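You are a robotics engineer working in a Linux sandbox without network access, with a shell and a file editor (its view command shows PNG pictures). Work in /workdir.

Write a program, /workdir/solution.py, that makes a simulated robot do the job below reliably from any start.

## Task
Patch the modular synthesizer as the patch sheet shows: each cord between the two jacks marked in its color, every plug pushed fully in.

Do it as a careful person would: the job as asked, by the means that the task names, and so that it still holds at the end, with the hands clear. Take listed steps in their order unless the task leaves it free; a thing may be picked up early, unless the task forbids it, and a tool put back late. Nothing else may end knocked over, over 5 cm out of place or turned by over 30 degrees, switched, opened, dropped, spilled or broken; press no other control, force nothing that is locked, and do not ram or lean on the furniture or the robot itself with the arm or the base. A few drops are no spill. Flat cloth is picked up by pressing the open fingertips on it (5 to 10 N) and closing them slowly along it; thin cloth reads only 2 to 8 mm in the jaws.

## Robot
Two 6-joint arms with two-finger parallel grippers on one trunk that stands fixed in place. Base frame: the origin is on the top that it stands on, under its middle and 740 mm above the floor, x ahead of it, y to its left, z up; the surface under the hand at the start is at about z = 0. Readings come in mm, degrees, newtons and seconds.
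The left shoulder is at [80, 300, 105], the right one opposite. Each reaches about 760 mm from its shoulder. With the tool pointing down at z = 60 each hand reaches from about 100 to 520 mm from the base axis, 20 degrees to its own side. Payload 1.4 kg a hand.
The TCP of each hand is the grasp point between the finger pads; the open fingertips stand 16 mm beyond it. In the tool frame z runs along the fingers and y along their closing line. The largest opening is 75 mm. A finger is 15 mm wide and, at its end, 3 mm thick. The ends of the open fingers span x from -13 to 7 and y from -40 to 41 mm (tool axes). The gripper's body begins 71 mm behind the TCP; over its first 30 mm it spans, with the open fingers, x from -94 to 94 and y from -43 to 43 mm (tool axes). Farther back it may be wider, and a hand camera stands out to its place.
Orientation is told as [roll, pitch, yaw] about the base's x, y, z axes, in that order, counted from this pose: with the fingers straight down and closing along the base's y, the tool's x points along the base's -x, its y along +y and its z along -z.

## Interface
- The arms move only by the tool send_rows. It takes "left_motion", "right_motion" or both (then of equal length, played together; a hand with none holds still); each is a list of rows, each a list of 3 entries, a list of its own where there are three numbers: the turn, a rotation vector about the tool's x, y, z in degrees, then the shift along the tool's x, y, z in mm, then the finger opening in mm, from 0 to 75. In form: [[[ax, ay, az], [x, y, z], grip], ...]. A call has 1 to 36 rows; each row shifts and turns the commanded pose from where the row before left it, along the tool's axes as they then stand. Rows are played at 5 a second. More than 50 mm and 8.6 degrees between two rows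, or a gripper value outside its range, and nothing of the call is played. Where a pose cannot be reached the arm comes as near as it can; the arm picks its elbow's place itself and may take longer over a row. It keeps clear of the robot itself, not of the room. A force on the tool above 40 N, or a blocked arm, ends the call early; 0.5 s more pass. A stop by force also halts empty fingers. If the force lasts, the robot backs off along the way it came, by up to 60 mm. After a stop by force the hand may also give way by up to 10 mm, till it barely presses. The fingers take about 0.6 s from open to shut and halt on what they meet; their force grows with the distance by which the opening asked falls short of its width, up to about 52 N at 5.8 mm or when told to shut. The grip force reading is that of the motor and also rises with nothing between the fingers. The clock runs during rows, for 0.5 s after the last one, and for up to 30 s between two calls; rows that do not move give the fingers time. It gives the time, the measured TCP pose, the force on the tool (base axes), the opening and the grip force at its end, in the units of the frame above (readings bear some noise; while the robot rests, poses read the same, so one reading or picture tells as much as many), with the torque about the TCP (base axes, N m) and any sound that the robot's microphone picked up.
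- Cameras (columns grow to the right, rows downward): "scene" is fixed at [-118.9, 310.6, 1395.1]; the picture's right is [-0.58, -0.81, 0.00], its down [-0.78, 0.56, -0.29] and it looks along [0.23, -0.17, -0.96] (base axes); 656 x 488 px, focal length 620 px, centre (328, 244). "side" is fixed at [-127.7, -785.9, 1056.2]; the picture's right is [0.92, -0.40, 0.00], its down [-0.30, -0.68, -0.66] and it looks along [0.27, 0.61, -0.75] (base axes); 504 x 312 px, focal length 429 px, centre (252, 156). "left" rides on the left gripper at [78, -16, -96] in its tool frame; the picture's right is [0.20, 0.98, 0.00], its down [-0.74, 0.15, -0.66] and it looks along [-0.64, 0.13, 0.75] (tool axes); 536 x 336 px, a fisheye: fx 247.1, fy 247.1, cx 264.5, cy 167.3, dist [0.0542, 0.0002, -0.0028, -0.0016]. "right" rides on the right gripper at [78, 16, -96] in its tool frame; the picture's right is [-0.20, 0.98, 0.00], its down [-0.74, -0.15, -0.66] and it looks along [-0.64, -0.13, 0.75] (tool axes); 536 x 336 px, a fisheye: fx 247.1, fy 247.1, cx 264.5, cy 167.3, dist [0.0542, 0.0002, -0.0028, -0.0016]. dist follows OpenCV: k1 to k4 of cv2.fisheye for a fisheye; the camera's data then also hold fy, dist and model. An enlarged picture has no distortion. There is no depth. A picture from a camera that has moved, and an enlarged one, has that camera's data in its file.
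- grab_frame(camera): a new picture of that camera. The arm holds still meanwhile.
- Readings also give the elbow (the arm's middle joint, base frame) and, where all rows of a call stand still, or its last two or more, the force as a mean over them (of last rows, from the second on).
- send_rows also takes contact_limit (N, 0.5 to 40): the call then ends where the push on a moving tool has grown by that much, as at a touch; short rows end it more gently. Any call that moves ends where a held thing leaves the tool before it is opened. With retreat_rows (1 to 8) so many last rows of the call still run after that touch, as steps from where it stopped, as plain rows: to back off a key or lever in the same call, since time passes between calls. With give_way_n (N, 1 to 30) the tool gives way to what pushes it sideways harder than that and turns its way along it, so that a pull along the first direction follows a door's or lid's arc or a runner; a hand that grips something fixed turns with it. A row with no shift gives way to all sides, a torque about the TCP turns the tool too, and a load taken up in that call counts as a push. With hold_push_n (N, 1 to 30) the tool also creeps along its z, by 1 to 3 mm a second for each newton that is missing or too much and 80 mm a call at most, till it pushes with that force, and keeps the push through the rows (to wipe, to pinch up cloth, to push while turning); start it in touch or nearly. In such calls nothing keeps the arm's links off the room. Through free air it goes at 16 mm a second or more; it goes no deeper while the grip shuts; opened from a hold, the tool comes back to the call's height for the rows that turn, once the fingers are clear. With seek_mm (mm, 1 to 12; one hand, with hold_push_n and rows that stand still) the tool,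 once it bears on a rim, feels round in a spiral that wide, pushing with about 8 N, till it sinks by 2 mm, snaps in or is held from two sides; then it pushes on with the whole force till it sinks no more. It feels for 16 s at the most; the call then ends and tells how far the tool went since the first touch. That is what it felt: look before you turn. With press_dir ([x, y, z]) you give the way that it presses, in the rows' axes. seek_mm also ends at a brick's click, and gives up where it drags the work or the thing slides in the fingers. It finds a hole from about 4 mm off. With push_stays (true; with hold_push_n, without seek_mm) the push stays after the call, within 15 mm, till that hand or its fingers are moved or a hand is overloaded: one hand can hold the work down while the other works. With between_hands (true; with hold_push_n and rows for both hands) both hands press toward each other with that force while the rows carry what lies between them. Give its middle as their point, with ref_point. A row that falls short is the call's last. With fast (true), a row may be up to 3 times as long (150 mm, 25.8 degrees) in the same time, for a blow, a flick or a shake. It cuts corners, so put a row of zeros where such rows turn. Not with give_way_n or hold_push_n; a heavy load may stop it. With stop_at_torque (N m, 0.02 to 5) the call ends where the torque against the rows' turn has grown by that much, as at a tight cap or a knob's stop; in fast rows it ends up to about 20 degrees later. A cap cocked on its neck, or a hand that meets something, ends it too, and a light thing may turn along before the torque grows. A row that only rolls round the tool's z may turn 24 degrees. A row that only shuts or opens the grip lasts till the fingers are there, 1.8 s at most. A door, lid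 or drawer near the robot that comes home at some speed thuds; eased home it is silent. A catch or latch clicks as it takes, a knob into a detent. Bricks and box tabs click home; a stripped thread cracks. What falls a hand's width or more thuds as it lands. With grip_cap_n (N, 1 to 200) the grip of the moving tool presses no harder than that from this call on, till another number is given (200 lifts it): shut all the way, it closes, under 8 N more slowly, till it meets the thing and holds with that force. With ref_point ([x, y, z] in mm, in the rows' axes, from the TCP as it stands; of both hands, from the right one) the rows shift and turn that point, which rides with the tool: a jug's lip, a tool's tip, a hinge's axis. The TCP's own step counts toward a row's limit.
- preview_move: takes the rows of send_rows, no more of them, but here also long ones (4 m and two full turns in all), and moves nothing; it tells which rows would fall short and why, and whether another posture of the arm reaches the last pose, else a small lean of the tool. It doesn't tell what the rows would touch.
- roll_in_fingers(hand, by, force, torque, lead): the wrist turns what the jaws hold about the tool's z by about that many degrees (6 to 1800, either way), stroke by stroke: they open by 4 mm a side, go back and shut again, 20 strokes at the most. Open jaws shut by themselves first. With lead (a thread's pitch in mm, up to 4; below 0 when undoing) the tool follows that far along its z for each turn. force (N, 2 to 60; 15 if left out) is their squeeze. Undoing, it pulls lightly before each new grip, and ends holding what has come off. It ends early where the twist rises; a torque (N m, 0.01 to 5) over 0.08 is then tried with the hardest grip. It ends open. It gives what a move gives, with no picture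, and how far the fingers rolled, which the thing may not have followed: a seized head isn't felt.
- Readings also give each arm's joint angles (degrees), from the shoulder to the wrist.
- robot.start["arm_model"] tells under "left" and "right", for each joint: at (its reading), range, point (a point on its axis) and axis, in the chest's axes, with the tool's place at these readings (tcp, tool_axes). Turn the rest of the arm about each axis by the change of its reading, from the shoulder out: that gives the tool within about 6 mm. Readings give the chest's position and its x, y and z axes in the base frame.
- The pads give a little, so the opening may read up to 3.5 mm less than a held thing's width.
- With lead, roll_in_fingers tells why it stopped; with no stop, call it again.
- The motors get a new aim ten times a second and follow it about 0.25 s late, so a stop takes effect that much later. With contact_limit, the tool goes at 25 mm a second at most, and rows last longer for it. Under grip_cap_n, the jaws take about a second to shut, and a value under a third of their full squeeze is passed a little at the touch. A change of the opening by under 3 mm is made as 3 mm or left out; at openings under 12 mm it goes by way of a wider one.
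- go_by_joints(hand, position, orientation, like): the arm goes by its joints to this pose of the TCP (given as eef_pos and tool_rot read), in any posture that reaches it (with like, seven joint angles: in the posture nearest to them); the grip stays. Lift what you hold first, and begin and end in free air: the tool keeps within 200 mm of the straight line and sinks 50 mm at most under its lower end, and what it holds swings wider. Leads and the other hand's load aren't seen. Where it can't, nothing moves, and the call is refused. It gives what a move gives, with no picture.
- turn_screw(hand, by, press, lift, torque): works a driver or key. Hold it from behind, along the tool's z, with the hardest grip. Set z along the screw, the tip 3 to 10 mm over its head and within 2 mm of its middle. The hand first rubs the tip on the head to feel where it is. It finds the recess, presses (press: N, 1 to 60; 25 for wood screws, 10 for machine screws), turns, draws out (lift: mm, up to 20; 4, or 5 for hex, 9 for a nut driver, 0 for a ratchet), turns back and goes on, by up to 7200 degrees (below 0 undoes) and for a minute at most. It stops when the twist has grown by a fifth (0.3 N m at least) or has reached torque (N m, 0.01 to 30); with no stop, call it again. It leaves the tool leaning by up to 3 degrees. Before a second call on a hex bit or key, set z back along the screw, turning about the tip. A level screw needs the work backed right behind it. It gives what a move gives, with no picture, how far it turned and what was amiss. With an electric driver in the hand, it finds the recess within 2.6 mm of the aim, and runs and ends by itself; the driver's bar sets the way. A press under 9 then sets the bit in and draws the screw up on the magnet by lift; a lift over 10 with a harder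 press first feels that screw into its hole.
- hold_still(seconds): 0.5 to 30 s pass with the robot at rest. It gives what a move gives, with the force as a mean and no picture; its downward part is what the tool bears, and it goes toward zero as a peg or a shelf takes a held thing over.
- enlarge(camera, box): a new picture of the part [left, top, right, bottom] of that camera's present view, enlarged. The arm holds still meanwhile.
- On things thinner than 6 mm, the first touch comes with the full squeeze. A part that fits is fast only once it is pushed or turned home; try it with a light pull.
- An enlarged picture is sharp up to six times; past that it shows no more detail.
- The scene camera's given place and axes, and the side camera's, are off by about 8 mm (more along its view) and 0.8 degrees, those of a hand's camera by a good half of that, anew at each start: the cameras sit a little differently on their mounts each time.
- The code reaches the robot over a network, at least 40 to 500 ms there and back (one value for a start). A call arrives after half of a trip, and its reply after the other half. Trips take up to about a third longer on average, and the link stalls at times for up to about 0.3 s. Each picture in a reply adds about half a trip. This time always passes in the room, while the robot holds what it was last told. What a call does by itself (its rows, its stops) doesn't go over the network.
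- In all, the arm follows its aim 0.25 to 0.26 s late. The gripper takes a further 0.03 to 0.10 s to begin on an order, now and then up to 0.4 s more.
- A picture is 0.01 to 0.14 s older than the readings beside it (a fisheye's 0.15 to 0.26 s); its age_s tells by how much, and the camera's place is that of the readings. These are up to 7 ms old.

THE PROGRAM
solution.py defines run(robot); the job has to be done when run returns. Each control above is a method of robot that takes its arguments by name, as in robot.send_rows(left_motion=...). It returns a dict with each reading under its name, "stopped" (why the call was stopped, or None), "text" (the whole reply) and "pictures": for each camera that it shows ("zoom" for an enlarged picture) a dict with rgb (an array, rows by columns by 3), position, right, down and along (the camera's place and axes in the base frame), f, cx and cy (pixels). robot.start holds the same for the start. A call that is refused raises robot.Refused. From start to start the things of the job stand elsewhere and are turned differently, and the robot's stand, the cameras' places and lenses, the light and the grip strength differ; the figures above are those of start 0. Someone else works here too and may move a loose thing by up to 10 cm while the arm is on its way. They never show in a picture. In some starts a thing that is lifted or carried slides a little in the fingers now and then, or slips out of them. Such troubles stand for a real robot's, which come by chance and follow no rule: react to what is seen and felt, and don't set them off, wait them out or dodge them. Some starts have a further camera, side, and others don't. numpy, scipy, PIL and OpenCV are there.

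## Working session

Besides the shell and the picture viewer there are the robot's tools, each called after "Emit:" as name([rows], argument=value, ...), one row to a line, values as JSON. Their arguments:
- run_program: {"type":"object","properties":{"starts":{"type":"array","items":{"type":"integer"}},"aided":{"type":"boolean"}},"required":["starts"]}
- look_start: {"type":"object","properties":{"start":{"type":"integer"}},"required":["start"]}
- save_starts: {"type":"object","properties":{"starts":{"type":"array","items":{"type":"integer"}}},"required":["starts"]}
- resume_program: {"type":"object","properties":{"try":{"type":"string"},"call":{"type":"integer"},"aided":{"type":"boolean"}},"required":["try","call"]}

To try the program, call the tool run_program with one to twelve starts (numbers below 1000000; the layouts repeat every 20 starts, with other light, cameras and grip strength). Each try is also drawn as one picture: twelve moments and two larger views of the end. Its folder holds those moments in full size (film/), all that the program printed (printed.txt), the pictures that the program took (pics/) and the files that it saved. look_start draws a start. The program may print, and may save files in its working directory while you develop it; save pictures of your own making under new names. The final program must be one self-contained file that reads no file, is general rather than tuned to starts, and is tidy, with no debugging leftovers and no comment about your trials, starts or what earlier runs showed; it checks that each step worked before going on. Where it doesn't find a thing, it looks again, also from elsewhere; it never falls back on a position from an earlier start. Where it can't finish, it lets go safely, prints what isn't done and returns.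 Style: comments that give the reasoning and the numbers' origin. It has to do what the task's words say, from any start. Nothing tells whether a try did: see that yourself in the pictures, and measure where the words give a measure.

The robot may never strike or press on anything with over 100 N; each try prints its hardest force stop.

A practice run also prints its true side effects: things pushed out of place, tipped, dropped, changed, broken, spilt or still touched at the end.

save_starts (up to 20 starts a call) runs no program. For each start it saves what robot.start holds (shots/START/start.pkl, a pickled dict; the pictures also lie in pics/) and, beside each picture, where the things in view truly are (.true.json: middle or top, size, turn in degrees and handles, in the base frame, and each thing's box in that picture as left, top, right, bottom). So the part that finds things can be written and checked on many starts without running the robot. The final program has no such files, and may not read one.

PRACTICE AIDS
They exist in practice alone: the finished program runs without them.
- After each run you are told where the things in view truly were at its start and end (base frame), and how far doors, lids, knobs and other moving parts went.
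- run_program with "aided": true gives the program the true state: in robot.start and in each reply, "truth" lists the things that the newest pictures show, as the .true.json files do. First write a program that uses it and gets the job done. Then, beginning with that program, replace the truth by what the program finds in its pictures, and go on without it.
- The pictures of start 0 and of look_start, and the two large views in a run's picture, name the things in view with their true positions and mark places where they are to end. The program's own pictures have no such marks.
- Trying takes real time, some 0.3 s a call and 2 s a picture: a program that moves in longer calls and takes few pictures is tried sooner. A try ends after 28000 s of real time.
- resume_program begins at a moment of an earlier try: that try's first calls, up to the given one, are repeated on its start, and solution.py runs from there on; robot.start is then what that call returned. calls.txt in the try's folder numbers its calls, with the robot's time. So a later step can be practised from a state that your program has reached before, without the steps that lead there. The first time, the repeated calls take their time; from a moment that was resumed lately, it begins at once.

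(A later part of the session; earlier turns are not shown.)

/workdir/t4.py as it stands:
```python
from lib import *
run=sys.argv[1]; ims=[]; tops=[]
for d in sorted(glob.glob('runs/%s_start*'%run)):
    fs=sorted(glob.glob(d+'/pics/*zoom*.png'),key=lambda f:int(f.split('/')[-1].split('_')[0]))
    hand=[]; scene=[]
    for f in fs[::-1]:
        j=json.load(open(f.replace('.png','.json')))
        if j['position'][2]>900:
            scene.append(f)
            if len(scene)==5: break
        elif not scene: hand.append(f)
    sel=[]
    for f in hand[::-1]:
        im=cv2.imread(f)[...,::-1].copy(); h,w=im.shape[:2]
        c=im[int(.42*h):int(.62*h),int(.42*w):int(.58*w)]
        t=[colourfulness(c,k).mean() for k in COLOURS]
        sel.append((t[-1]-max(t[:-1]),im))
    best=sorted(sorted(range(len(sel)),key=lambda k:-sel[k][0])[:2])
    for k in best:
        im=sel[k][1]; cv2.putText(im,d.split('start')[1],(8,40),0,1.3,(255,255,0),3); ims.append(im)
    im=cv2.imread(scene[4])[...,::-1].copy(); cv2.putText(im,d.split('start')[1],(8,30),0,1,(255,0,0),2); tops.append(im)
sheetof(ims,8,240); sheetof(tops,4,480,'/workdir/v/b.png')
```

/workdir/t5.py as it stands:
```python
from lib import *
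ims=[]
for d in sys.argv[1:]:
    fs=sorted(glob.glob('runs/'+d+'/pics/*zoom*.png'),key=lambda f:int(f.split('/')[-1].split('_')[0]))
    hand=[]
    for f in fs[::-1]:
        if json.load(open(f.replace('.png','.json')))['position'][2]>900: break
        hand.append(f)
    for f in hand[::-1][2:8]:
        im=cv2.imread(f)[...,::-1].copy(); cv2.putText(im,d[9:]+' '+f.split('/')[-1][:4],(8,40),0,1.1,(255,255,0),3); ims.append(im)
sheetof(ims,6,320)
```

View /workdir/v/a.png

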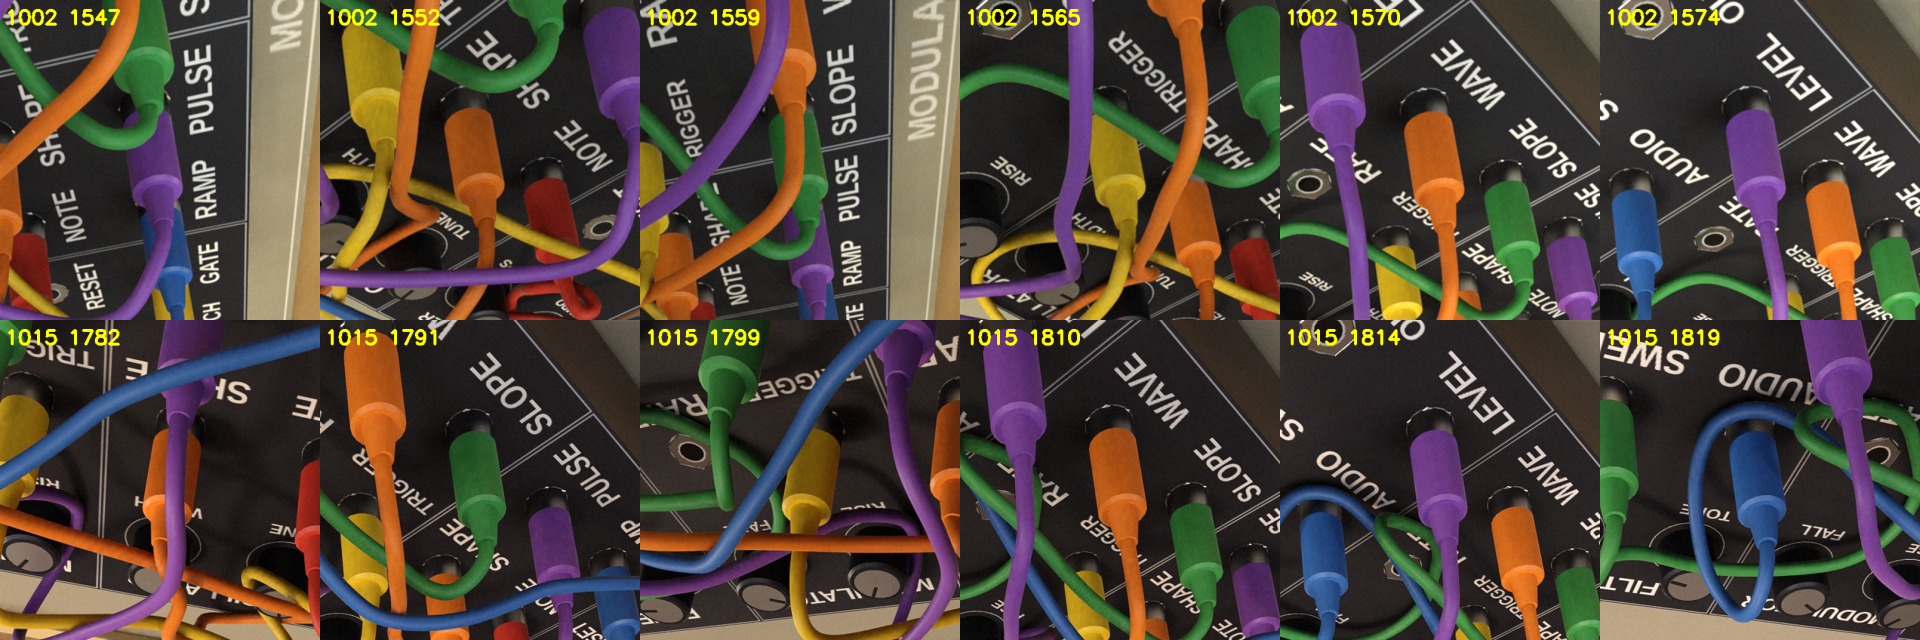

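Emit:
run_program(starts=[1100,1101,1105,1107,1108,1110,1114,1116,1115,1111])

```text
start 1100: the program ran to its end; ended at 1852 s after 1192 calls; force stops 0; side effects: none; picture: runs/042_start1100/film.png
truly, at the start (base frame, mm): red patch cord middle [389.0, -239.0, 12.0]; red patch plug middle [259.0, -228.0, 16.0], turned -86.0 degrees; red patch plug middle [262.0, -268.0, 16.0], turned -86.0 degrees; yellow patch cord middle [348.0, 330.0, 12.0]; yellow patch plug middle [218.0, 341.0, 16.0], turned -86.0 degrees; yellow patch plug middle [221.0, 301.0, 16.0], turned -86.0 degrees; blue patch cord middle [336.0, 490.0, 12.0]; blue patch plug middle [207.0, 500.0, 16.0], turned -86.0 degrees; blue patch plug middle [210.0, 461.0, 16.0], turned -86.0 degrees; green patch cord middle [342.0, 410.0, 12.0]; green patch plug middle [213.0, 421.0, 16.0], turned -86.0 degrees; green patch plug middle [215.0, 381.0, 16.0], turned -86.0 degrees; orange patch cord middle [394.0, -318.0, 12.0]; orange patch plug middle [265.0, -308.0, 16.0], turned -86.0 degrees; orange patch plug middle [268.0, -347.0, 16.0], turned -86.0 degrees; purple patch cord middle [383.0, -159.0, 12.0]
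truly, at the end (base frame, mm): red patch cord middle [268.0, 178.0, 93.0]; red patch plug middle [231.0, 230.0, 67.0], turned -62.0 degrees; red patch plug middle [283.0, 146.0, 67.0], turned -3.0 degrees; yellow patch cord middle [316.0, 139.0, 118.0]; yellow patch plug middle [289.0, 58.0, 67.0], turned -122.0 degrees; yellow patch plug middle [234.0, 186.0, 67.0], turned -75.0 degrees; blue patch cord middle [316.0, 72.0, 122.0]; blue patch plug middle [296.0, -30.0, 67.0], turned -68.0 degrees; blue patch plug middle [237.0, 142.0, 67.0], turned -102.0 degrees; green patch cord middle [284.0, -12.0, 92.0]; green patch plug middle [299.0, -74.0, 67.0], turned -130.0 degrees; green patch plug middle [243.0, 55.0, 67.0], turned -103.0 degrees; orange patch cord middle [327.0, 44.0, 113.0]; orange patch plug middle [247.0, 11.0, 67.0], turned -69.0 degrees; orange patch plug middle [286.0, 102.0, 67.0], turned -67.0 degrees; purple patch cord middle [304.0, 42.0, 130.0]
All cords are patched and all plugs are home.

start 1101: the program ran to its end; ended at 2365 s after 1247 calls; force stops 0; side effects: none; picture: runs/042_start1101/film.png
truly, at the start (base frame, mm): red patch cord middle [380.0, -247.0, 12.0]; red patch plug middle [252.0, -228.0, 16.0], turned -89.0 degrees; red patch plug middle [253.0, -268.0, 16.0], turned -89.0 degrees; yellow patch cord middle [373.0, 323.0, 12.0]; yellow patch plug middle [245.0, 342.0, 16.0], turned -89.0 degrees; yellow patch plug middle [245.0, 302.0, 16.0], turned -89.0 degrees; blue patch cord middle [371.0, 483.0, 12.0]; blue patch plug middle [242.0, 502.0, 16.0], turned -89.0 degrees; blue patch plug middle [243.0, 462.0, 16.0], turned -89.0 degrees; green patch cord middle [372.0, 404.0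, 12.0]; green patch plug middle [243.0, 422.0, 16.0], turned -89.0 degrees; green patch plug middle [244.0, 382.0, 16.0], turned -89.0 degrees; orange patch cord middle [382.0, -327.0, 12.0]; orange patch plug middle [253.0, -308.0, 16.0], turned -89.0 degrees; orange patch plug middle [254.0, -348.0, 16.0], turned -89.0 degrees; purple patch cord middle [379.0, -167.0, 12.0]
truly, at the end (base frame, mm): red patch cord middle [324.0, 218.0, 93.0]; red patch plug middle [250.0, 231.0, 67.0], turned -66.0 degrees; red patch plug middle [298.0, 143.0, 67.0], turned -26.0 degrees; yellow patch cord middle [328.0, 126.0, 104.0]; yellow patch plug middle [299.0, 55.0, 67.0], turned -124.0 degrees; yellow patch plug middle [251.0, 187.0, 67.0], turned -110.0 degrees; blue patch cord middle [328.0, 67.0, 118.0]; blue patch plug middle [300.0, -33.0, 67.0], turned -99.0 degrees; blue patch plug middle [252.0, 143.0, 67.0], turned -86.0 degrees; green patch cord middle [298.0, -14.0, 94.0]; green patch plug middle [300.0, -77.0, 67.0], turned -141.0 degrees; green patch plug middle [253.0, 55.0, 67.0], turned -102.0 degrees; orange patch cord middle [337.0, 35.0, 107.0]; orange patch plug middle [253.0, 11.0, 67.0], turned -109.0 degrees; orange patch plug middle [298.0, 99.0, 67.0], turned -81.0 degrees; purple patch cord middle [313.0, 40.0, 128.0]
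All cords are patched and all plugs are home.

start 1105: the program ran to its end; ended at 2434 s after 1249 calls; force stops 3, the hardest at 40 N; side effects: none; picture: runs/042_start1105/film.png
truly, at the start (base frame, mm): red patch cord middle [375.0, -245.0, 12.0]; red patch plug middle [246.0, -229.0, 16.0], turned -88.0 degrees; red patch plug middle [248.0, -269.0, 16.0], turned -88.0 degrees; yellow patch cord middle [353.0, 325.0, 12.0]; yellow patch plug middle [225.0, 340.0, 16.0], turned -88.0 degrees; yellow patch plug middle [226.0, 300.0, 16.0], turned -88.0 degrees; blue patch cord middle [347.0, 485.0, 12.0]; blue patch plug middle [218.0, 500.0, 16.0], turned -88.0 degrees; blue patch plug middle [220.0, 460.0, 16.0], turned -88.0 degrees; green patch cord middle [350.0, 405.0, 12.0]; green patch plug middle [222.0, 420.0, 16.0], turned -88.0 degrees; green patch plug middle [223.0, 380.0, 16.0], turned -88.0 degrees; orange patch cord middle [378.0, -324.0, 12.0]; orange patch plug middle [249.0, -309.0, 16.0], turned -88.0 degrees; orange patch plug middle [251.0, -349.0, 16.0], turned -88.0 degrees; purple patch cord middle [372.0, -164.0, 12.0]
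truly, at the end (base frame, mm): red patch cord middle [304.0, 206.0, 96.0]; red patch plug middle [233.0, 230.0, 67.0], turned -37.0 degrees; red patch plug middle [282.0, 143.0, 67.0], turned 2.0 degrees; yellow patch cord middle [314.0, 137.0, 100.0]; yellow patch plug middle [285.0, 56.0, 67.0], turned -119.0 degrees; yellow patch plug middle [235.0, 185.0, 67.0], turned -71.0 degrees; blue patch cord middle [319.0, 55.0, 127.0]; blue patch plug middle [289.0, -32.0, 67.0], turned -128.0 degrees; blue patch plug middle [236.0, 142.0, 67.0], turned -77.0 degrees; green patch cord middle [284.0, -10.0, 87.0]; green patch plug middle [291.0, -77.0, 67.0], turned -100.0 degrees; green patch plug middle [239.0, 54.0, 67.0], turned -86.0 degrees; orange patch cord middle [300.0, 102.0, 120.0]; orange patch plug middle [241.0, 10.0, 67.0], turned -49.0 degrees; orange patch plug middle [284.0, 99.0, 67.0], turned -88.0 degrees; purple patch cord middle [300.0, 39.0, 118.0]
All cords are patched and all plugs are home.

start 1107: the program ran to its end; ended at 2181 s after 1256 calls; force stops 0; side effects: none; picture: runs/042_start1107/film.png
truly, at the start (base frame, mm): red patch cord middle [375.0, -240.0, 12.0]; red patch plug middle [247.0, -221.0, 16.0], turned -90.0 degrees; red patch plug middle [247.0, -261.0, 16.0], turned -90.0 degrees; yellow patch cord middle [371.0, 330.0, 12.0]; yellow patch plug middle [243.0, 349.0, 16.0], turned -90.0 degrees; yellow patch plug middle [243.0, 309.0, 16.0], turned -90.0 degrees; blue patch cord middle [370.0, 490.0, 12.0]; blue patch plug middle [242.0, 509.0, 16.0], turned -90.0 degrees; blue patch plug middle [242.0, 469.0, 16.0], turned -90.0 degrees; green patch cord middle [371.0, 411.0,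 12.0]; green patch plug middle [242.0, 429.0, 16.0], turned -90.0 degrees; green patch plug middle [243.0, 389.0, 16.0], turned -90.0 degrees; orange patch cord middle [376.0, -320.0, 12.0]; orange patch plug middle [247.0, -301.0, 16.0], turned -90.0 degrees; orange patch plug middle [248.0, -341.0, 16.0], turned -90.0 degrees; purple patch cord middle [375.0, -160.0, 12.0]
truly, at the end (base frame, mm): red patch cord middle [275.0, 257.0, 83.0]; red patch plug middle [248.0, 238.0, 67.0], turned -52.0 degrees; red patch plug middle [295.0, 151.0, 67.0], turned 33.0 degrees; yellow patch cord middle [326.0, 115.0, 104.0]; yellow patch plug middle [295.0, 63.0, 67.0], turned -95.0 degrees; yellow patch plug middle [249.0, 194.0, 67.0], turned -109.0 degrees; blue patch cord middle [325.0, 74.0, 126.0]; blue patch plug middle [296.0, -25.0, 67.0], turned -129.0 degrees; blue patch plug middle [249.0, 150.0, 67.0], turned -105.0 degrees; green patch cord middle [301.0, -8.0, 97.0]; green patch plug middle [296.0, -69.0, 67.0], turned -143.0 degrees; green patch plug middle [250.0, 62.0, 67.0], turned -81.0 degrees; orange patch cord middle [333.0, 80.0, 121.0]; orange patch plug middle [250.0, 19.0, 67.0], turned -71.0 degrees; orange patch plug middle [295.0, 107.0, 67.0], turned -60.0 degrees; purple patch cord middle [310.0, 46.0, 132.0]
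Trying again: the red plug has turned in the fingers.
All cords are patched and all plugs are home.

start 1108: the program ran to its end; ended at 1959 s after 1262 calls; force stops 0; side effects: none; picture: runs/042_start1108/film.png
truly, at the start (base frame, mm): red patch cord middle [383.0, -148.0, 12.0]; red patch plug middle [255.0, -126.0, 16.0], turned -91.0 degrees; red patch plug middle [254.0, -166.0, 16.0], turned -91.0 degrees; yellow patch cord middle [390.0, 422.0, 12.0]; yellow patch plug middle [262.0, 444.0, 16.0], turned -91.0 degrees; yellow patch plug middle [261.0, 404.0, 16.0], turned -91.0 degrees; blue patch cord middle [391.0, 582.0, 12.0]; blue patch plug middle [264.0, 604.0, 16.0], turned -91.0 degrees; blue patch plug middle [263.0, 564.0, 16.0], turned -91.0 degrees; green patch cord middle [390.0, 503.0, 12.0]; green patch plug middle [263.0, 524.0, 16.0], turned -91.0 degrees; green patch plug middle [262.0, 484.0, 16.0], turned -91.0 degrees; orange patch cord middle [382.0, -227.0, 12.0]; orange patch plug middle [254.0, -206.0, 16.0], turned -91.0 degrees; orange patch plug middle [253.0, -246.0, 16.0], turned -91.0 degrees; purple patch cord middle [384.0, -68.0, 12.0]
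truly, at the end (base frame, mm): red patch cord middle [339.0, 309.0, 93.0]; red patch plug middle [309.0, 244.0, 67.0], turned -68.0 degrees; red patch plug middle [264.0, 333.0, 67.0], turned -110.0 degrees; yellow patch cord middle [341.0, 237.0, 108.0]; yellow patch plug middle [308.0, 156.0, 67.0], turned -126.0 degrees; yellow patch plug middle [264.0, 289.0, 67.0], turned -53.0 degrees; blue patch cord middle [335.0, 166.0, 125.0]; blue patch plug middle [307.0, 68.0, 67.0], turned -102.0 degrees; blue patch plug middle [263.0, 245.0, 67.0], turned -67.0 degrees; green patch cord middle [334.0, 95.0, 103.0]; green patch plug middle [307.0, 24.0, 67.0], turned -69.0 degrees; green patch plug middle [262.0, 157.0, 67.0], turned -92.0 degrees; orange patch cord middle [344.0, 187.0, 113.0]; orange patch plug middle [262.0, 113.0, 67.0], turned -44.0 degrees; orange patch plug middle [309.0, 200.0, 67.0], turned -52.0 degrees; purple patch cord middle [325.0, 130.0, 132.0]
All cords are patched and all plugs are home.

start 1110: the program ran to its end; ended at 2379 s after 1469 calls; force stops 0; side effects: none; picture: runs/042_start1110/film.png
truly, at the start (base frame, mm): red patch cord middle [360.0, -204.0, 12.0]; red patch plug middle [232.0, -180.0, 16.0], turned -92.0 degrees; red patch plug middle [231.0, -220.0, 16.0], turned -92.0 degrees; yellow patch cord middle [376.0, 366.0, 12.0]; yellow patch plug middle [249.0, 390.0, 16.0], turned -92.0 degrees; yellow patch plug middle [247.0, 350.0, 16.0], turned -92.0 degrees; blue patch cord middle [381.0, 526.0, 12.0]; blue patch plug middle [253.0, 550.0, 16.0], turned -92.0 degrees; blue patch plug middle [252.0, 510.0, 16.0], turned -92.0 degrees; green patch cord middle [378.0, 447.0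, 12.0]; green patch plug middle [251.0, 470.0, 16.0], turned -92.0 degrees; green patch plug middle [250.0, 430.0, 16.0], turned -92.0 degrees; orange patch cord middle [358.0, -283.0, 12.0]; orange patch plug middle [230.0, -260.0, 16.0], turned -92.0 degrees; orange patch plug middle [229.0, -300.0, 16.0], turned -92.0 degrees; purple patch cord middle [362.0, -123.0, 12.0]
truly, at the end (base frame, mm): red patch cord middle [307.0, 245.0, 89.0]; red patch plug middle [250.0, 279.0, 67.0], turned -42.0 degrees; red patch plug middle [293.0, 189.0, 67.0], turned -35.0 degrees; yellow patch cord middle [325.0, 177.0, 103.0]; yellow patch plug middle [291.0, 102.0, 67.0], turned -125.0 degrees; yellow patch plug middle [249.0, 235.0, 67.0], turned -59.0 degrees; blue patch cord middle [323.0, 110.0, 123.0]; blue patch plug middle [288.0, 14.0, 67.0], turned -132.0 degrees; blue patch plug middle [247.0, 191.0, 67.0], turned -78.0 degrees; green patch cord middle [291.0, 31.0, 95.0]; green patch plug middle [287.0, -31.0, 67.0], turned -133.0 degrees; green patch plug middle [245.0, 103.0, 67.0], turned -108.0 degrees; orange patch cord middle [290.0, 139.0, 101.0]; orange patch plug middle [244.0, 59.0, 67.0], turned -74.0 degrees; orange patch plug middle [292.0, 145.0, 67.0], turned 37.0 degrees; purple patch cord middle [298.0, 102.0, 135.0]
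Trying again: no jack is within reach.
Trying again: the plug is not home in back jack 4.
All cords are patched and all plugs are home.

start 1114: the program ran to its end; ended at 1934 s after 1218 calls; force stops 0; side effects: none; picture: runs/042_start1114/film.png
truly, at the start (base frame, mm): red patch cord middle [375.0, -239.0, 12.0]; red patch plug middle [247.0, -221.0, 16.0], turned -89.0 degrees; red patch plug middle [247.0, -261.0, 16.0], turned -89.0 degrees; yellow patch cord middle [364.0, 331.0, 12.0]; yellow patch plug middle [236.0, 348.0, 16.0], turned -89.0 degrees; yellow patch plug middle [236.0, 308.0, 16.0], turned -89.0 degrees; blue patch cord middle [361.0, 491.0, 12.0]; blue patch plug middle [233.0, 508.0, 16.0], turned -89.0 degrees; blue patch plug middle [233.0, 468.0, 16.0], turned -89.0 degrees; green patch cord middle [363.0, 411.0, 12.0]; green patch plug middle [234.0, 428.0, 16.0], turned -89.0 degrees; green patch plug middle [235.0, 389.0, 16.0], turned -89.0 degrees; orange patch cord middle [377.0, -319.0, 12.0]; orange patch plug middle [248.0, -301.0, 16.0], turned -89.0 degrees; orange patch plug middle [249.0, -341.0, 16.0], turned -89.0 degrees; purple patch cord middle [374.0, -159.0, 12.0]
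truly, at the end (base frame, mm): red patch cord middle [308.0, 203.0, 87.0]; red patch plug middle [242.0, 238.0, 67.0], turned -32.0 degrees; red patch plug middle [290.0, 150.0, 67.0], turned -24.0 degrees; yellow patch cord middle [322.0, 137.0, 104.0]; yellow patch plug middle [291.0, 63.0, 67.0], turned -95.0 degrees; yellow patch plug middle [243.0, 193.0, 67.0], turned -80.0 degrees; blue patch cord middle [319.0, 72.0, 124.0]; blue patch plug middle [293.0, -25.0, 67.0], turned -100.0 degrees; blue patch plug middle [244.0, 150.0, 67.0], turned -103.0 degrees; green patch cord middle [297.0, -9.0, 95.0]; green patch plug middle [294.0, -70.0, 67.0], turned -102.0 degrees; green patch plug middle [245.0, 62.0, 67.0], turned -96.0 degrees; orange patch cord middle [318.0, 99.0, 105.0]; orange patch plug middle [246.0, 18.0, 67.0], turned -74.0 degrees; orange patch plug middle [291.0, 106.0, 67.0], turned -78.0 degrees; purple patch cord middle [304.0, 52.0, 130.0]
All cords are patched and all plugs are home.

start 1116: the program ran to its end; ended at 1963 s after 1249 calls; force stops 1, the hardest at 40 N; side effects: none; picture: runs/042_start1116/film.png
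truly, at the start (base frame, mm): red patch cord middle [384.0, -145.0, 12.0]; red patch plug middle [256.0, -125.0, 16.0], turned -90.0 degrees; red patch plug middle [256.0, -165.0, 16.0], turned -90.0 degrees; yellow patch cord middle [384.0, 425.0, 12.0]; yellow patch plug middle [256.0, 445.0, 16.0], turned -90.0 degrees; yellow patch plug middle [256.0, 405.0, 16.0], turned -90.0 degrees; blue patch cord middle [384.0, 585.0, 12.0]; blue patch plug middle [256.0, 605.0, 16.0], turned -90.0 degrees; blue patch plug middle [256.0, 565.0, 16.0], turned -90.0 degrees; green patch cord middle [384.0, 505.0, 12.0]; green patch plug middle [256.0, 525.0, 16.0], turned -90.0 degrees; green patch plug middle [256.0, 485.0, 16.0], turned -90.0 degrees; orange patch cord middle [384.0, -225.0, 12.0]; orange patch plug middle [256.0, -205.0, 16.0], turned -90.0 degrees; orange patch plug middle [256.0, -245.0, 16.0], turned -90.0 degrees; purple patch cord middle [384.0, -65.0, 12.0]
truly, at the end (base frame, mm): red patch cord middle [337.0, 315.0, 97.0]; red patch plug middle [306.0, 246.0, 67.0], turned -64.0 degrees; red patch plug middle [260.0, 334.0, 67.0], turned -117.0 degrees; yellow patch cord middle [338.0, 236.0, 107.0]; yellow patch plug middle [306.0, 158.0, 67.0], turned -124.0 degrees; yellow patch plug middle [260.0, 290.0, 67.0], turned -62.0 degrees; blue patch cord middle [333.0, 171.0, 126.0]; blue patch plug middle [306.0, 70.0, 67.0], turned -68.0 degrees; blue patch plug middle [260.0, 246.0, 67.0], turned -58.0 degrees; green patch cord middle [308.0, 85.0, 95.0]; green patch plug middle [306.0, 26.0, 67.0], turned -104.0 degrees; green patch plug middle [260.0, 158.0, 67.0], turned -105.0 degrees; orange patch cord middle [345.0, 150.0, 100.0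]; orange patch plug middle [260.0, 114.0, 67.0], turned -74.0 degrees; orange patch plug middle [306.0, 202.0, 67.0], turned -52.0 degrees; purple patch cord middle [321.0, 133.0, 130.0]
All cords are patched and all plugs are home.

start 1115: the program ran to its end; ended at 2851 s after 1774 calls; force stops 0; side effects: none; picture: runs/042_start1115/film.png
truly, at the start (base frame, mm): red patch cord middle [373.0, -97.0, 12.0]; red patch plug middle [245.0, -77.0, 16.0], turned -90.0 degrees; red patch plug middle [245.0, -117.0, 16.0], turned -90.0 degrees; yellow patch cord middle [371.0, 473.0, 12.0]; yellow patch plug middle [243.0, 493.0, 16.0], turned -90.0 degrees; yellow patch plug middle [243.0, 453.0, 16.0], turned -90.0 degrees; blue patch cord middle [370.0, 633.0, 12.0]; blue patch plug middle [242.0, 653.0, 16.0], turned -90.0 degrees; blue patch plug middle [242.0, 613.0, 16.0], turned -90.0 degrees; green patch cord middle [371.0, 553.0, 12.0]; green patch plug middle [242.0, 573.0, 16.0], turned -90.0 degrees; green patch plug middle [243.0, 533.0, 16.0], turned -90.0 degrees; orange patch cord middle [373.0, -177.0, 12.0]; orange patch plug middle [245.0, -157.0, 16.0], turned -90.0 degrees; orange patch plug middle [245.0, -197.0, 16.0], turned -90.0 degrees; purple patch cord middle [373.0, -17.0, 12.0]
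truly, at the end (base frame, mm): red patch cord middle [319.0, 364.0, 97.0]; red patch plug middle [293.0, 293.0, 67.0], turned -72.0 degrees; red patch plug middle [247.0, 381.0, 67.0], turned -98.0 degrees; yellow patch cord middle [323.0, 283.0, 106.0]; yellow patch plug middle [293.0, 206.0, 67.0], turned -122.0 degrees; yellow patch plug middle [247.0, 337.0, 67.0], turned -43.0 degrees; blue patch cord middle [326.0, 222.0, 124.0]; blue patch plug middle [294.0, 118.0, 67.0], turned -96.0 degrees; blue patch plug middle [247.0, 293.0, 67.0], turned -46.0 degrees; green patch cord middle [337.0, 145.0, 96.0]; green patch plug middle [294.0, 73.0, 67.0], turned -129.0 degrees; green patch plug middle [247.0, 205.0, 67.0], turned -54.0 degrees; orange patch cord middle [336.0, 220.0, 103.0]; orange patch plug middle [293.0, 249.0, 67.0], turned 8.0 degrees; orange patch plug middle [248.0, 161.0, 67.0], turned -13.0 degrees; purple patch cord middle [303.0, 173.0, 129.0]
Trying again: the orange plug was not taken as it should be.
Trying again: the orange plug was not taken as it should be.
Trying again: no jack is within reach.
Trying again: no jack is within reach.
All cords are patched and all plugs are home.

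start 1111: the program ran to its end; ended at 2191 s after 1361 calls; force stops 1, the hardest at 40 N; side effects: none; picture: runs/042_start1111/film.png
truly, at the start (base frame, mm): red patch cord middle [384.0, -95.0, 12.0]; red patch plug middle [256.0, -75.0, 16.0], turned -90.0 degrees; red patch plug middle [256.0, -115.0, 16.0], turned -90.0 degrees; yellow patch cord middle [384.0, 475.0, 12.0]; yellow patch plug middle [256.0, 495.0, 16.0], turned -90.0 degrees; yellow patch plug middle [256.0, 455.0, 16.0], turned -90.0 degrees; blue patch cord middle [384.0, 635.0, 12.0]; blue patch plug middle [256.0, 655.0, 16.0], turned -90.0 degrees; blue patch plug middle [256.0, 615.0, 16.0], turned -90.0 degrees; green patch cord middle [384.0, 555.0, 12.0]; green patch plug middle [256.0, 575.0, 16.0], turned -90.0 degrees; green patch plug middle [256.0, 535.0, 16.0], turned -90.0 degrees; orange patch cord middle [384.0, -175.0, 12.0]; orange patch plug middle [256.0, -155.0, 16.0], turned -90.0 degrees; orange patch plug middle [256.0, -195.0, 16.0], turned -90.0 degrees; purple patch cord middle [384.0, -15.0, 12.0]
truly, at the end (base frame, mm): red patch cord middle [335.0, 369.0, 94.0]; red patch plug middle [306.0, 296.0, 67.0], turned -75.0 degrees; red patch plug middle [260.0, 384.0, 67.0], turned -98.0 degrees; yellow patch cord middle [337.0, 283.0, 119.0]; yellow patch plug middle [306.0, 208.0, 67.0], turned -111.0 degrees; yellow patch plug middle [260.0, 340.0, 67.0], turned -4.0 degrees; blue patch cord middle [344.0, 225.0, 118.0]; blue patch plug middle [306.0, 120.0, 67.0], turned -100.0 degrees; blue patch plug middle [260.0, 296.0, 67.0], turned -10.0 degrees; green patch cord middle [309.0, 150.0, 95.0]; green patch plug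 middle [306.0, 76.0, 67.0], turned -131.0 degrees; green patch plug middle [260.0, 208.0, 67.0], turned -70.0 degrees; orange patch cord middle [333.0, 243.0, 103.0]; orange patch plug middle [260.0, 164.0, 67.0], turned -42.0 degrees; orange patch plug middle [305.0, 252.0, 67.0], turned -46.0 degrees; purple patch cord middle [318.0, 207.0, 112.0]
All cords are patched and all plugs are home.
```

```bash
cd /workdir && cmp solution.py solution_041.py && echo "solution.py unchanged since the 22 tries" && python3 t4.py 042 && for d in runs/04[12]_start*; do echo "$d $(grep -c 'left the tool' $d/calls.txt) $(grep -c 'Trying again' $d/printed.txt)"; done; head -5 runs/042_start1115/calls.txt | cut -c1-200; ls runs/042_start1115 | head
```

```text
solution.py unchanged since the 22 tries
runs/041_start1002 0 0
runs/041_start1003 0 3
runs/041_start1004 0 0
runs/041_start1006 0 0
runs/041_start1009 0 0
runs/041_start1011 0 0
runs/041_start1012 0 0
runs/041_start1013 0 0
runs/041_start1015 0 6
runs/041_start1017 0 0
runs/041_start1018 0 0
runs/041_start1019 0 1
runs/042_start1100 0 0
runs/042_start1101 0 0
runs/042_start1105 0 0
runs/042_start1107 0 1
runs/042_start1108 0 0
runs/042_start1110 0 2
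runs/042_start1111 0 0
runs/042_start1114 0 0
runs/042_start1115 0 4
runs/042_start1116 0 0
1 0.8 s go_by_joints
2 1.7 s go_by_joints
3 8.2 s send_rows
4 14.4 s send_rows
5 14.6 s grab_frame
calls.txt
film
film.png
pics
printed.txt
solution.py
```

View /workdir/v/a.png

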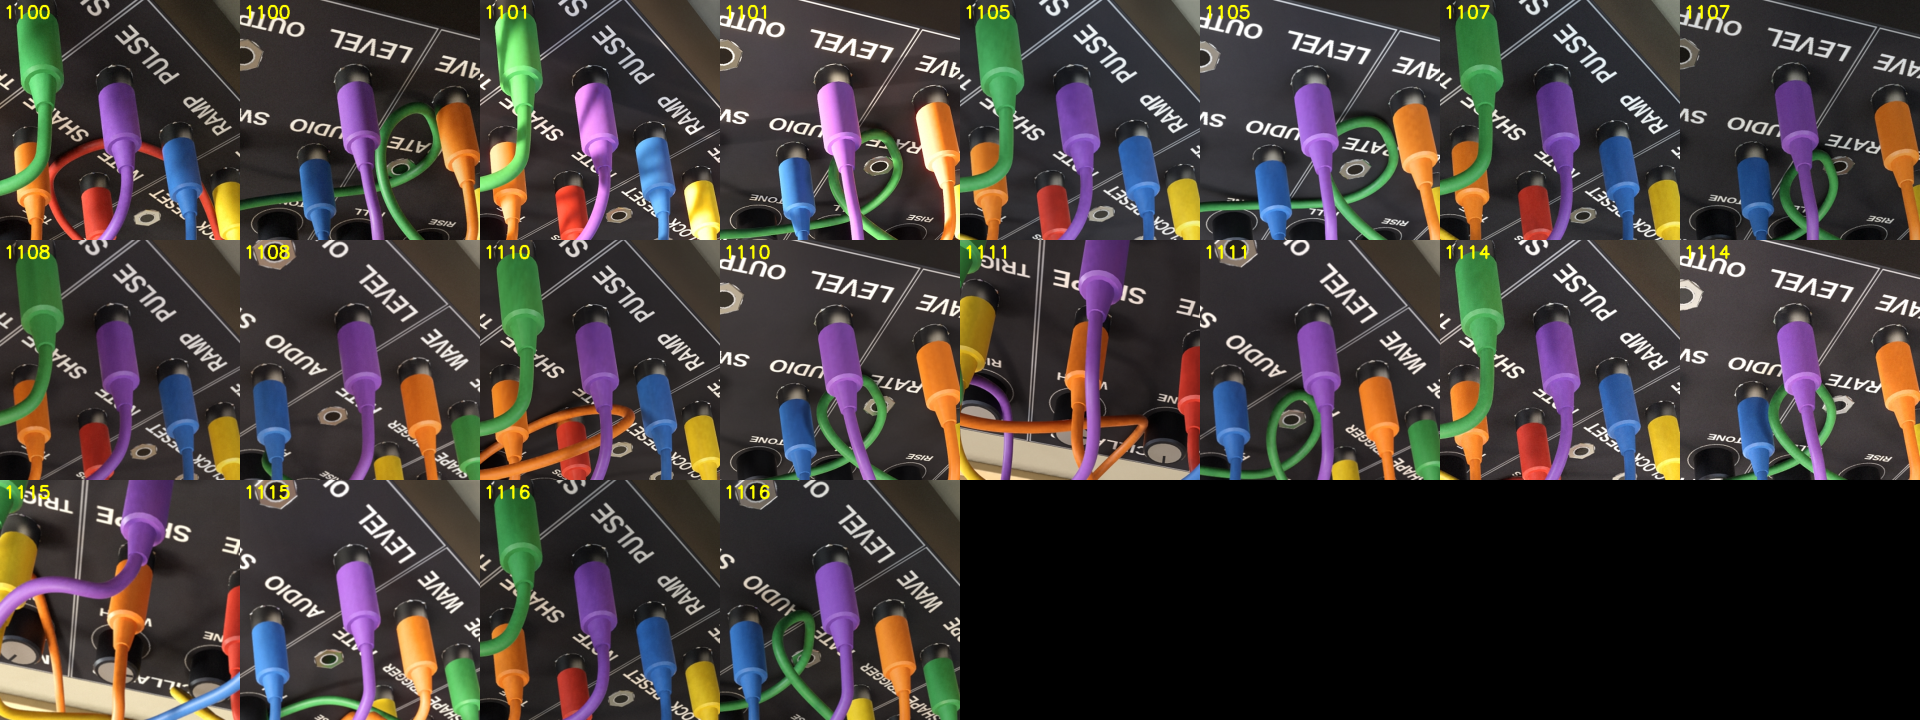

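View /workdir/v/b.png

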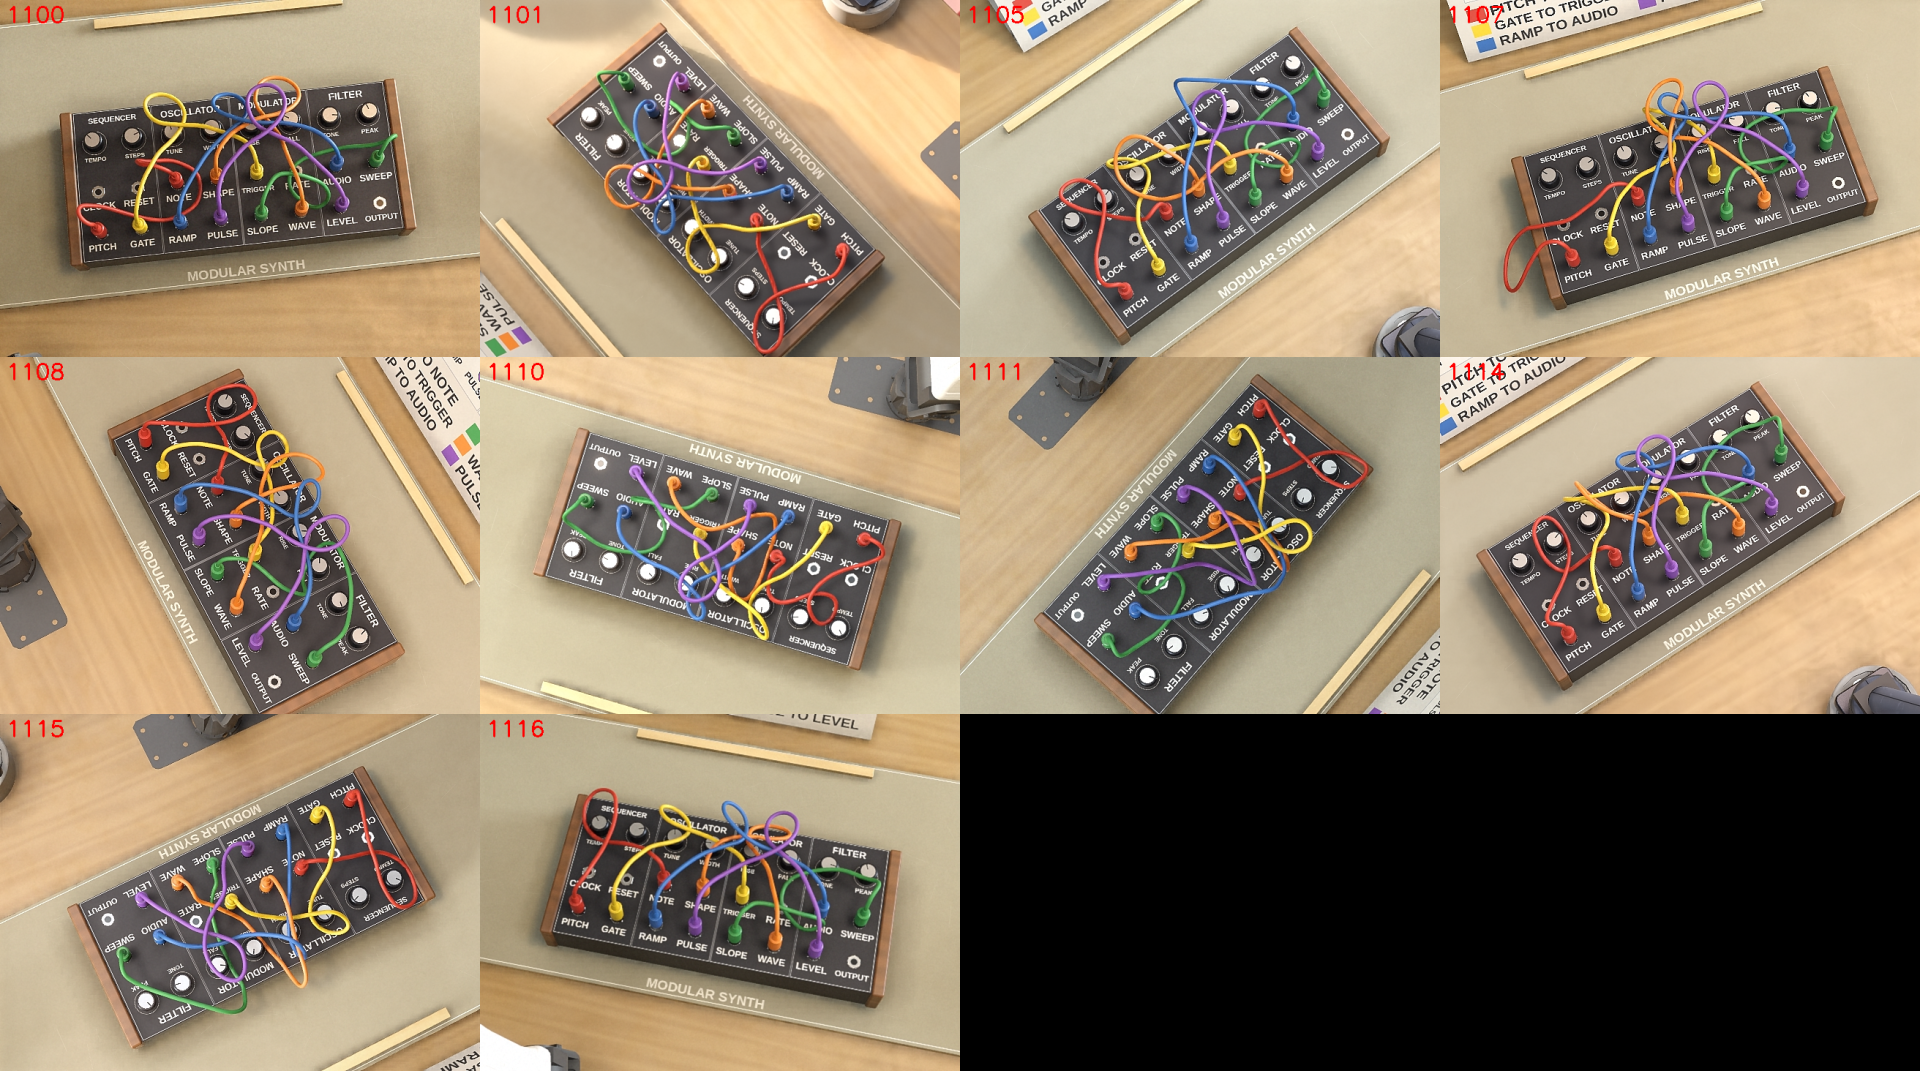

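```bash
cd /workdir && python3 t5.py 042_start1111 042_start1115; cat runs/04[12]_start*/printed.txt | sed 's/\(red\|yellow\|green\|blue\|orange\|purple\) plug/plug/; s/\(front\|back\) jack [0-9]/jack/; s/row [0-9]/row/' | cut -c1-110 | sort | uniq -c | sort -rn
```

```text
     22 All cords are patched and all plugs are home.
      5 Trying again: no jack is within reach.
      4 Trying again: the plug is not home in jack.
      3 Trying again: the plug was not taken as it should be.
      2 Trying again: the left arm stopped (stopped in row (left hand): the held thing left the tool; the commanded po
      1 Trying again: the plug has turned in the fingers.
      1 Trying again: the plug cannot be taken like this.
      1 Trying again: the left arm stopped (fell short).
```

View /workdir/v/a.png

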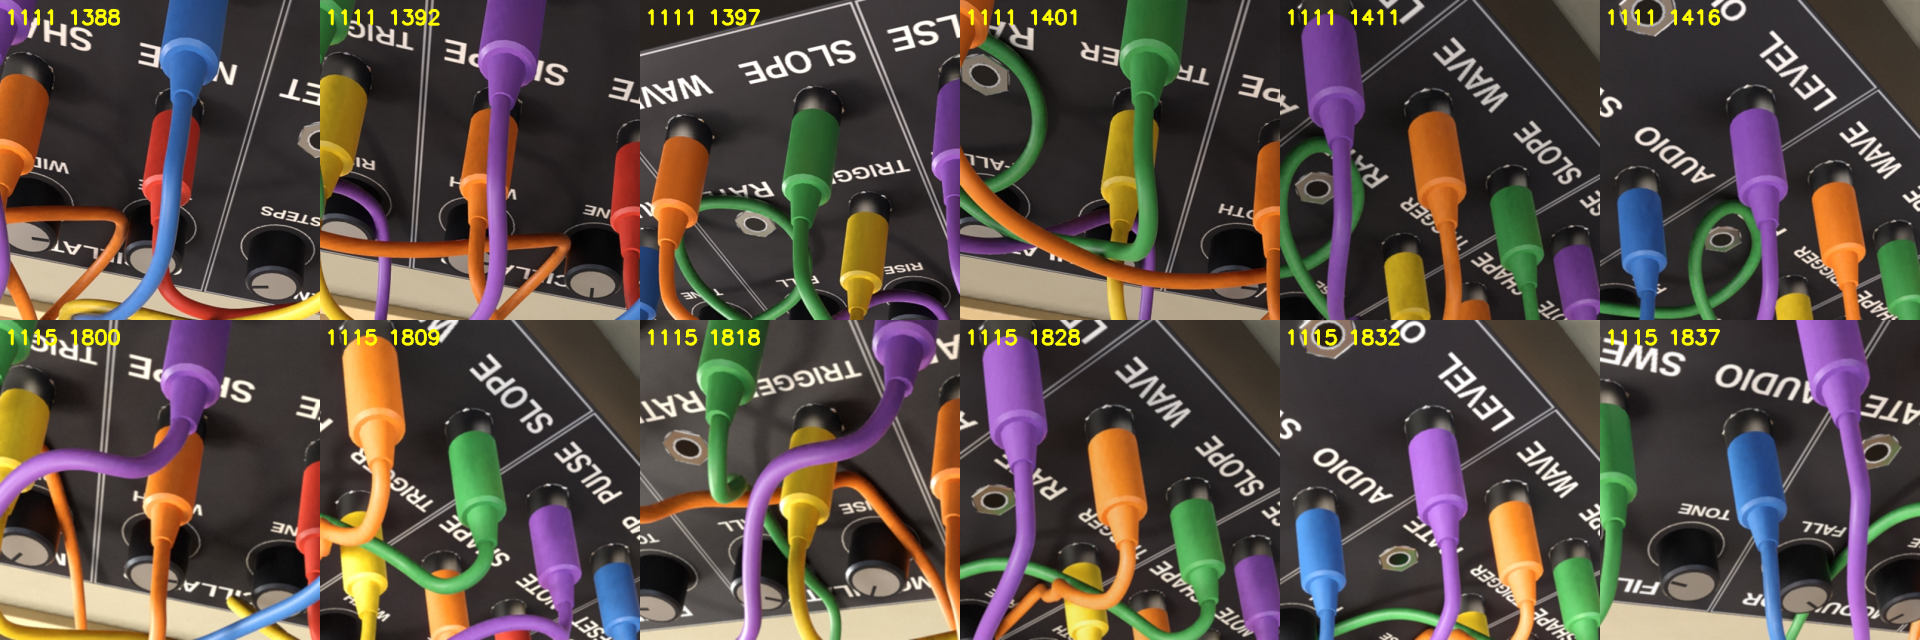

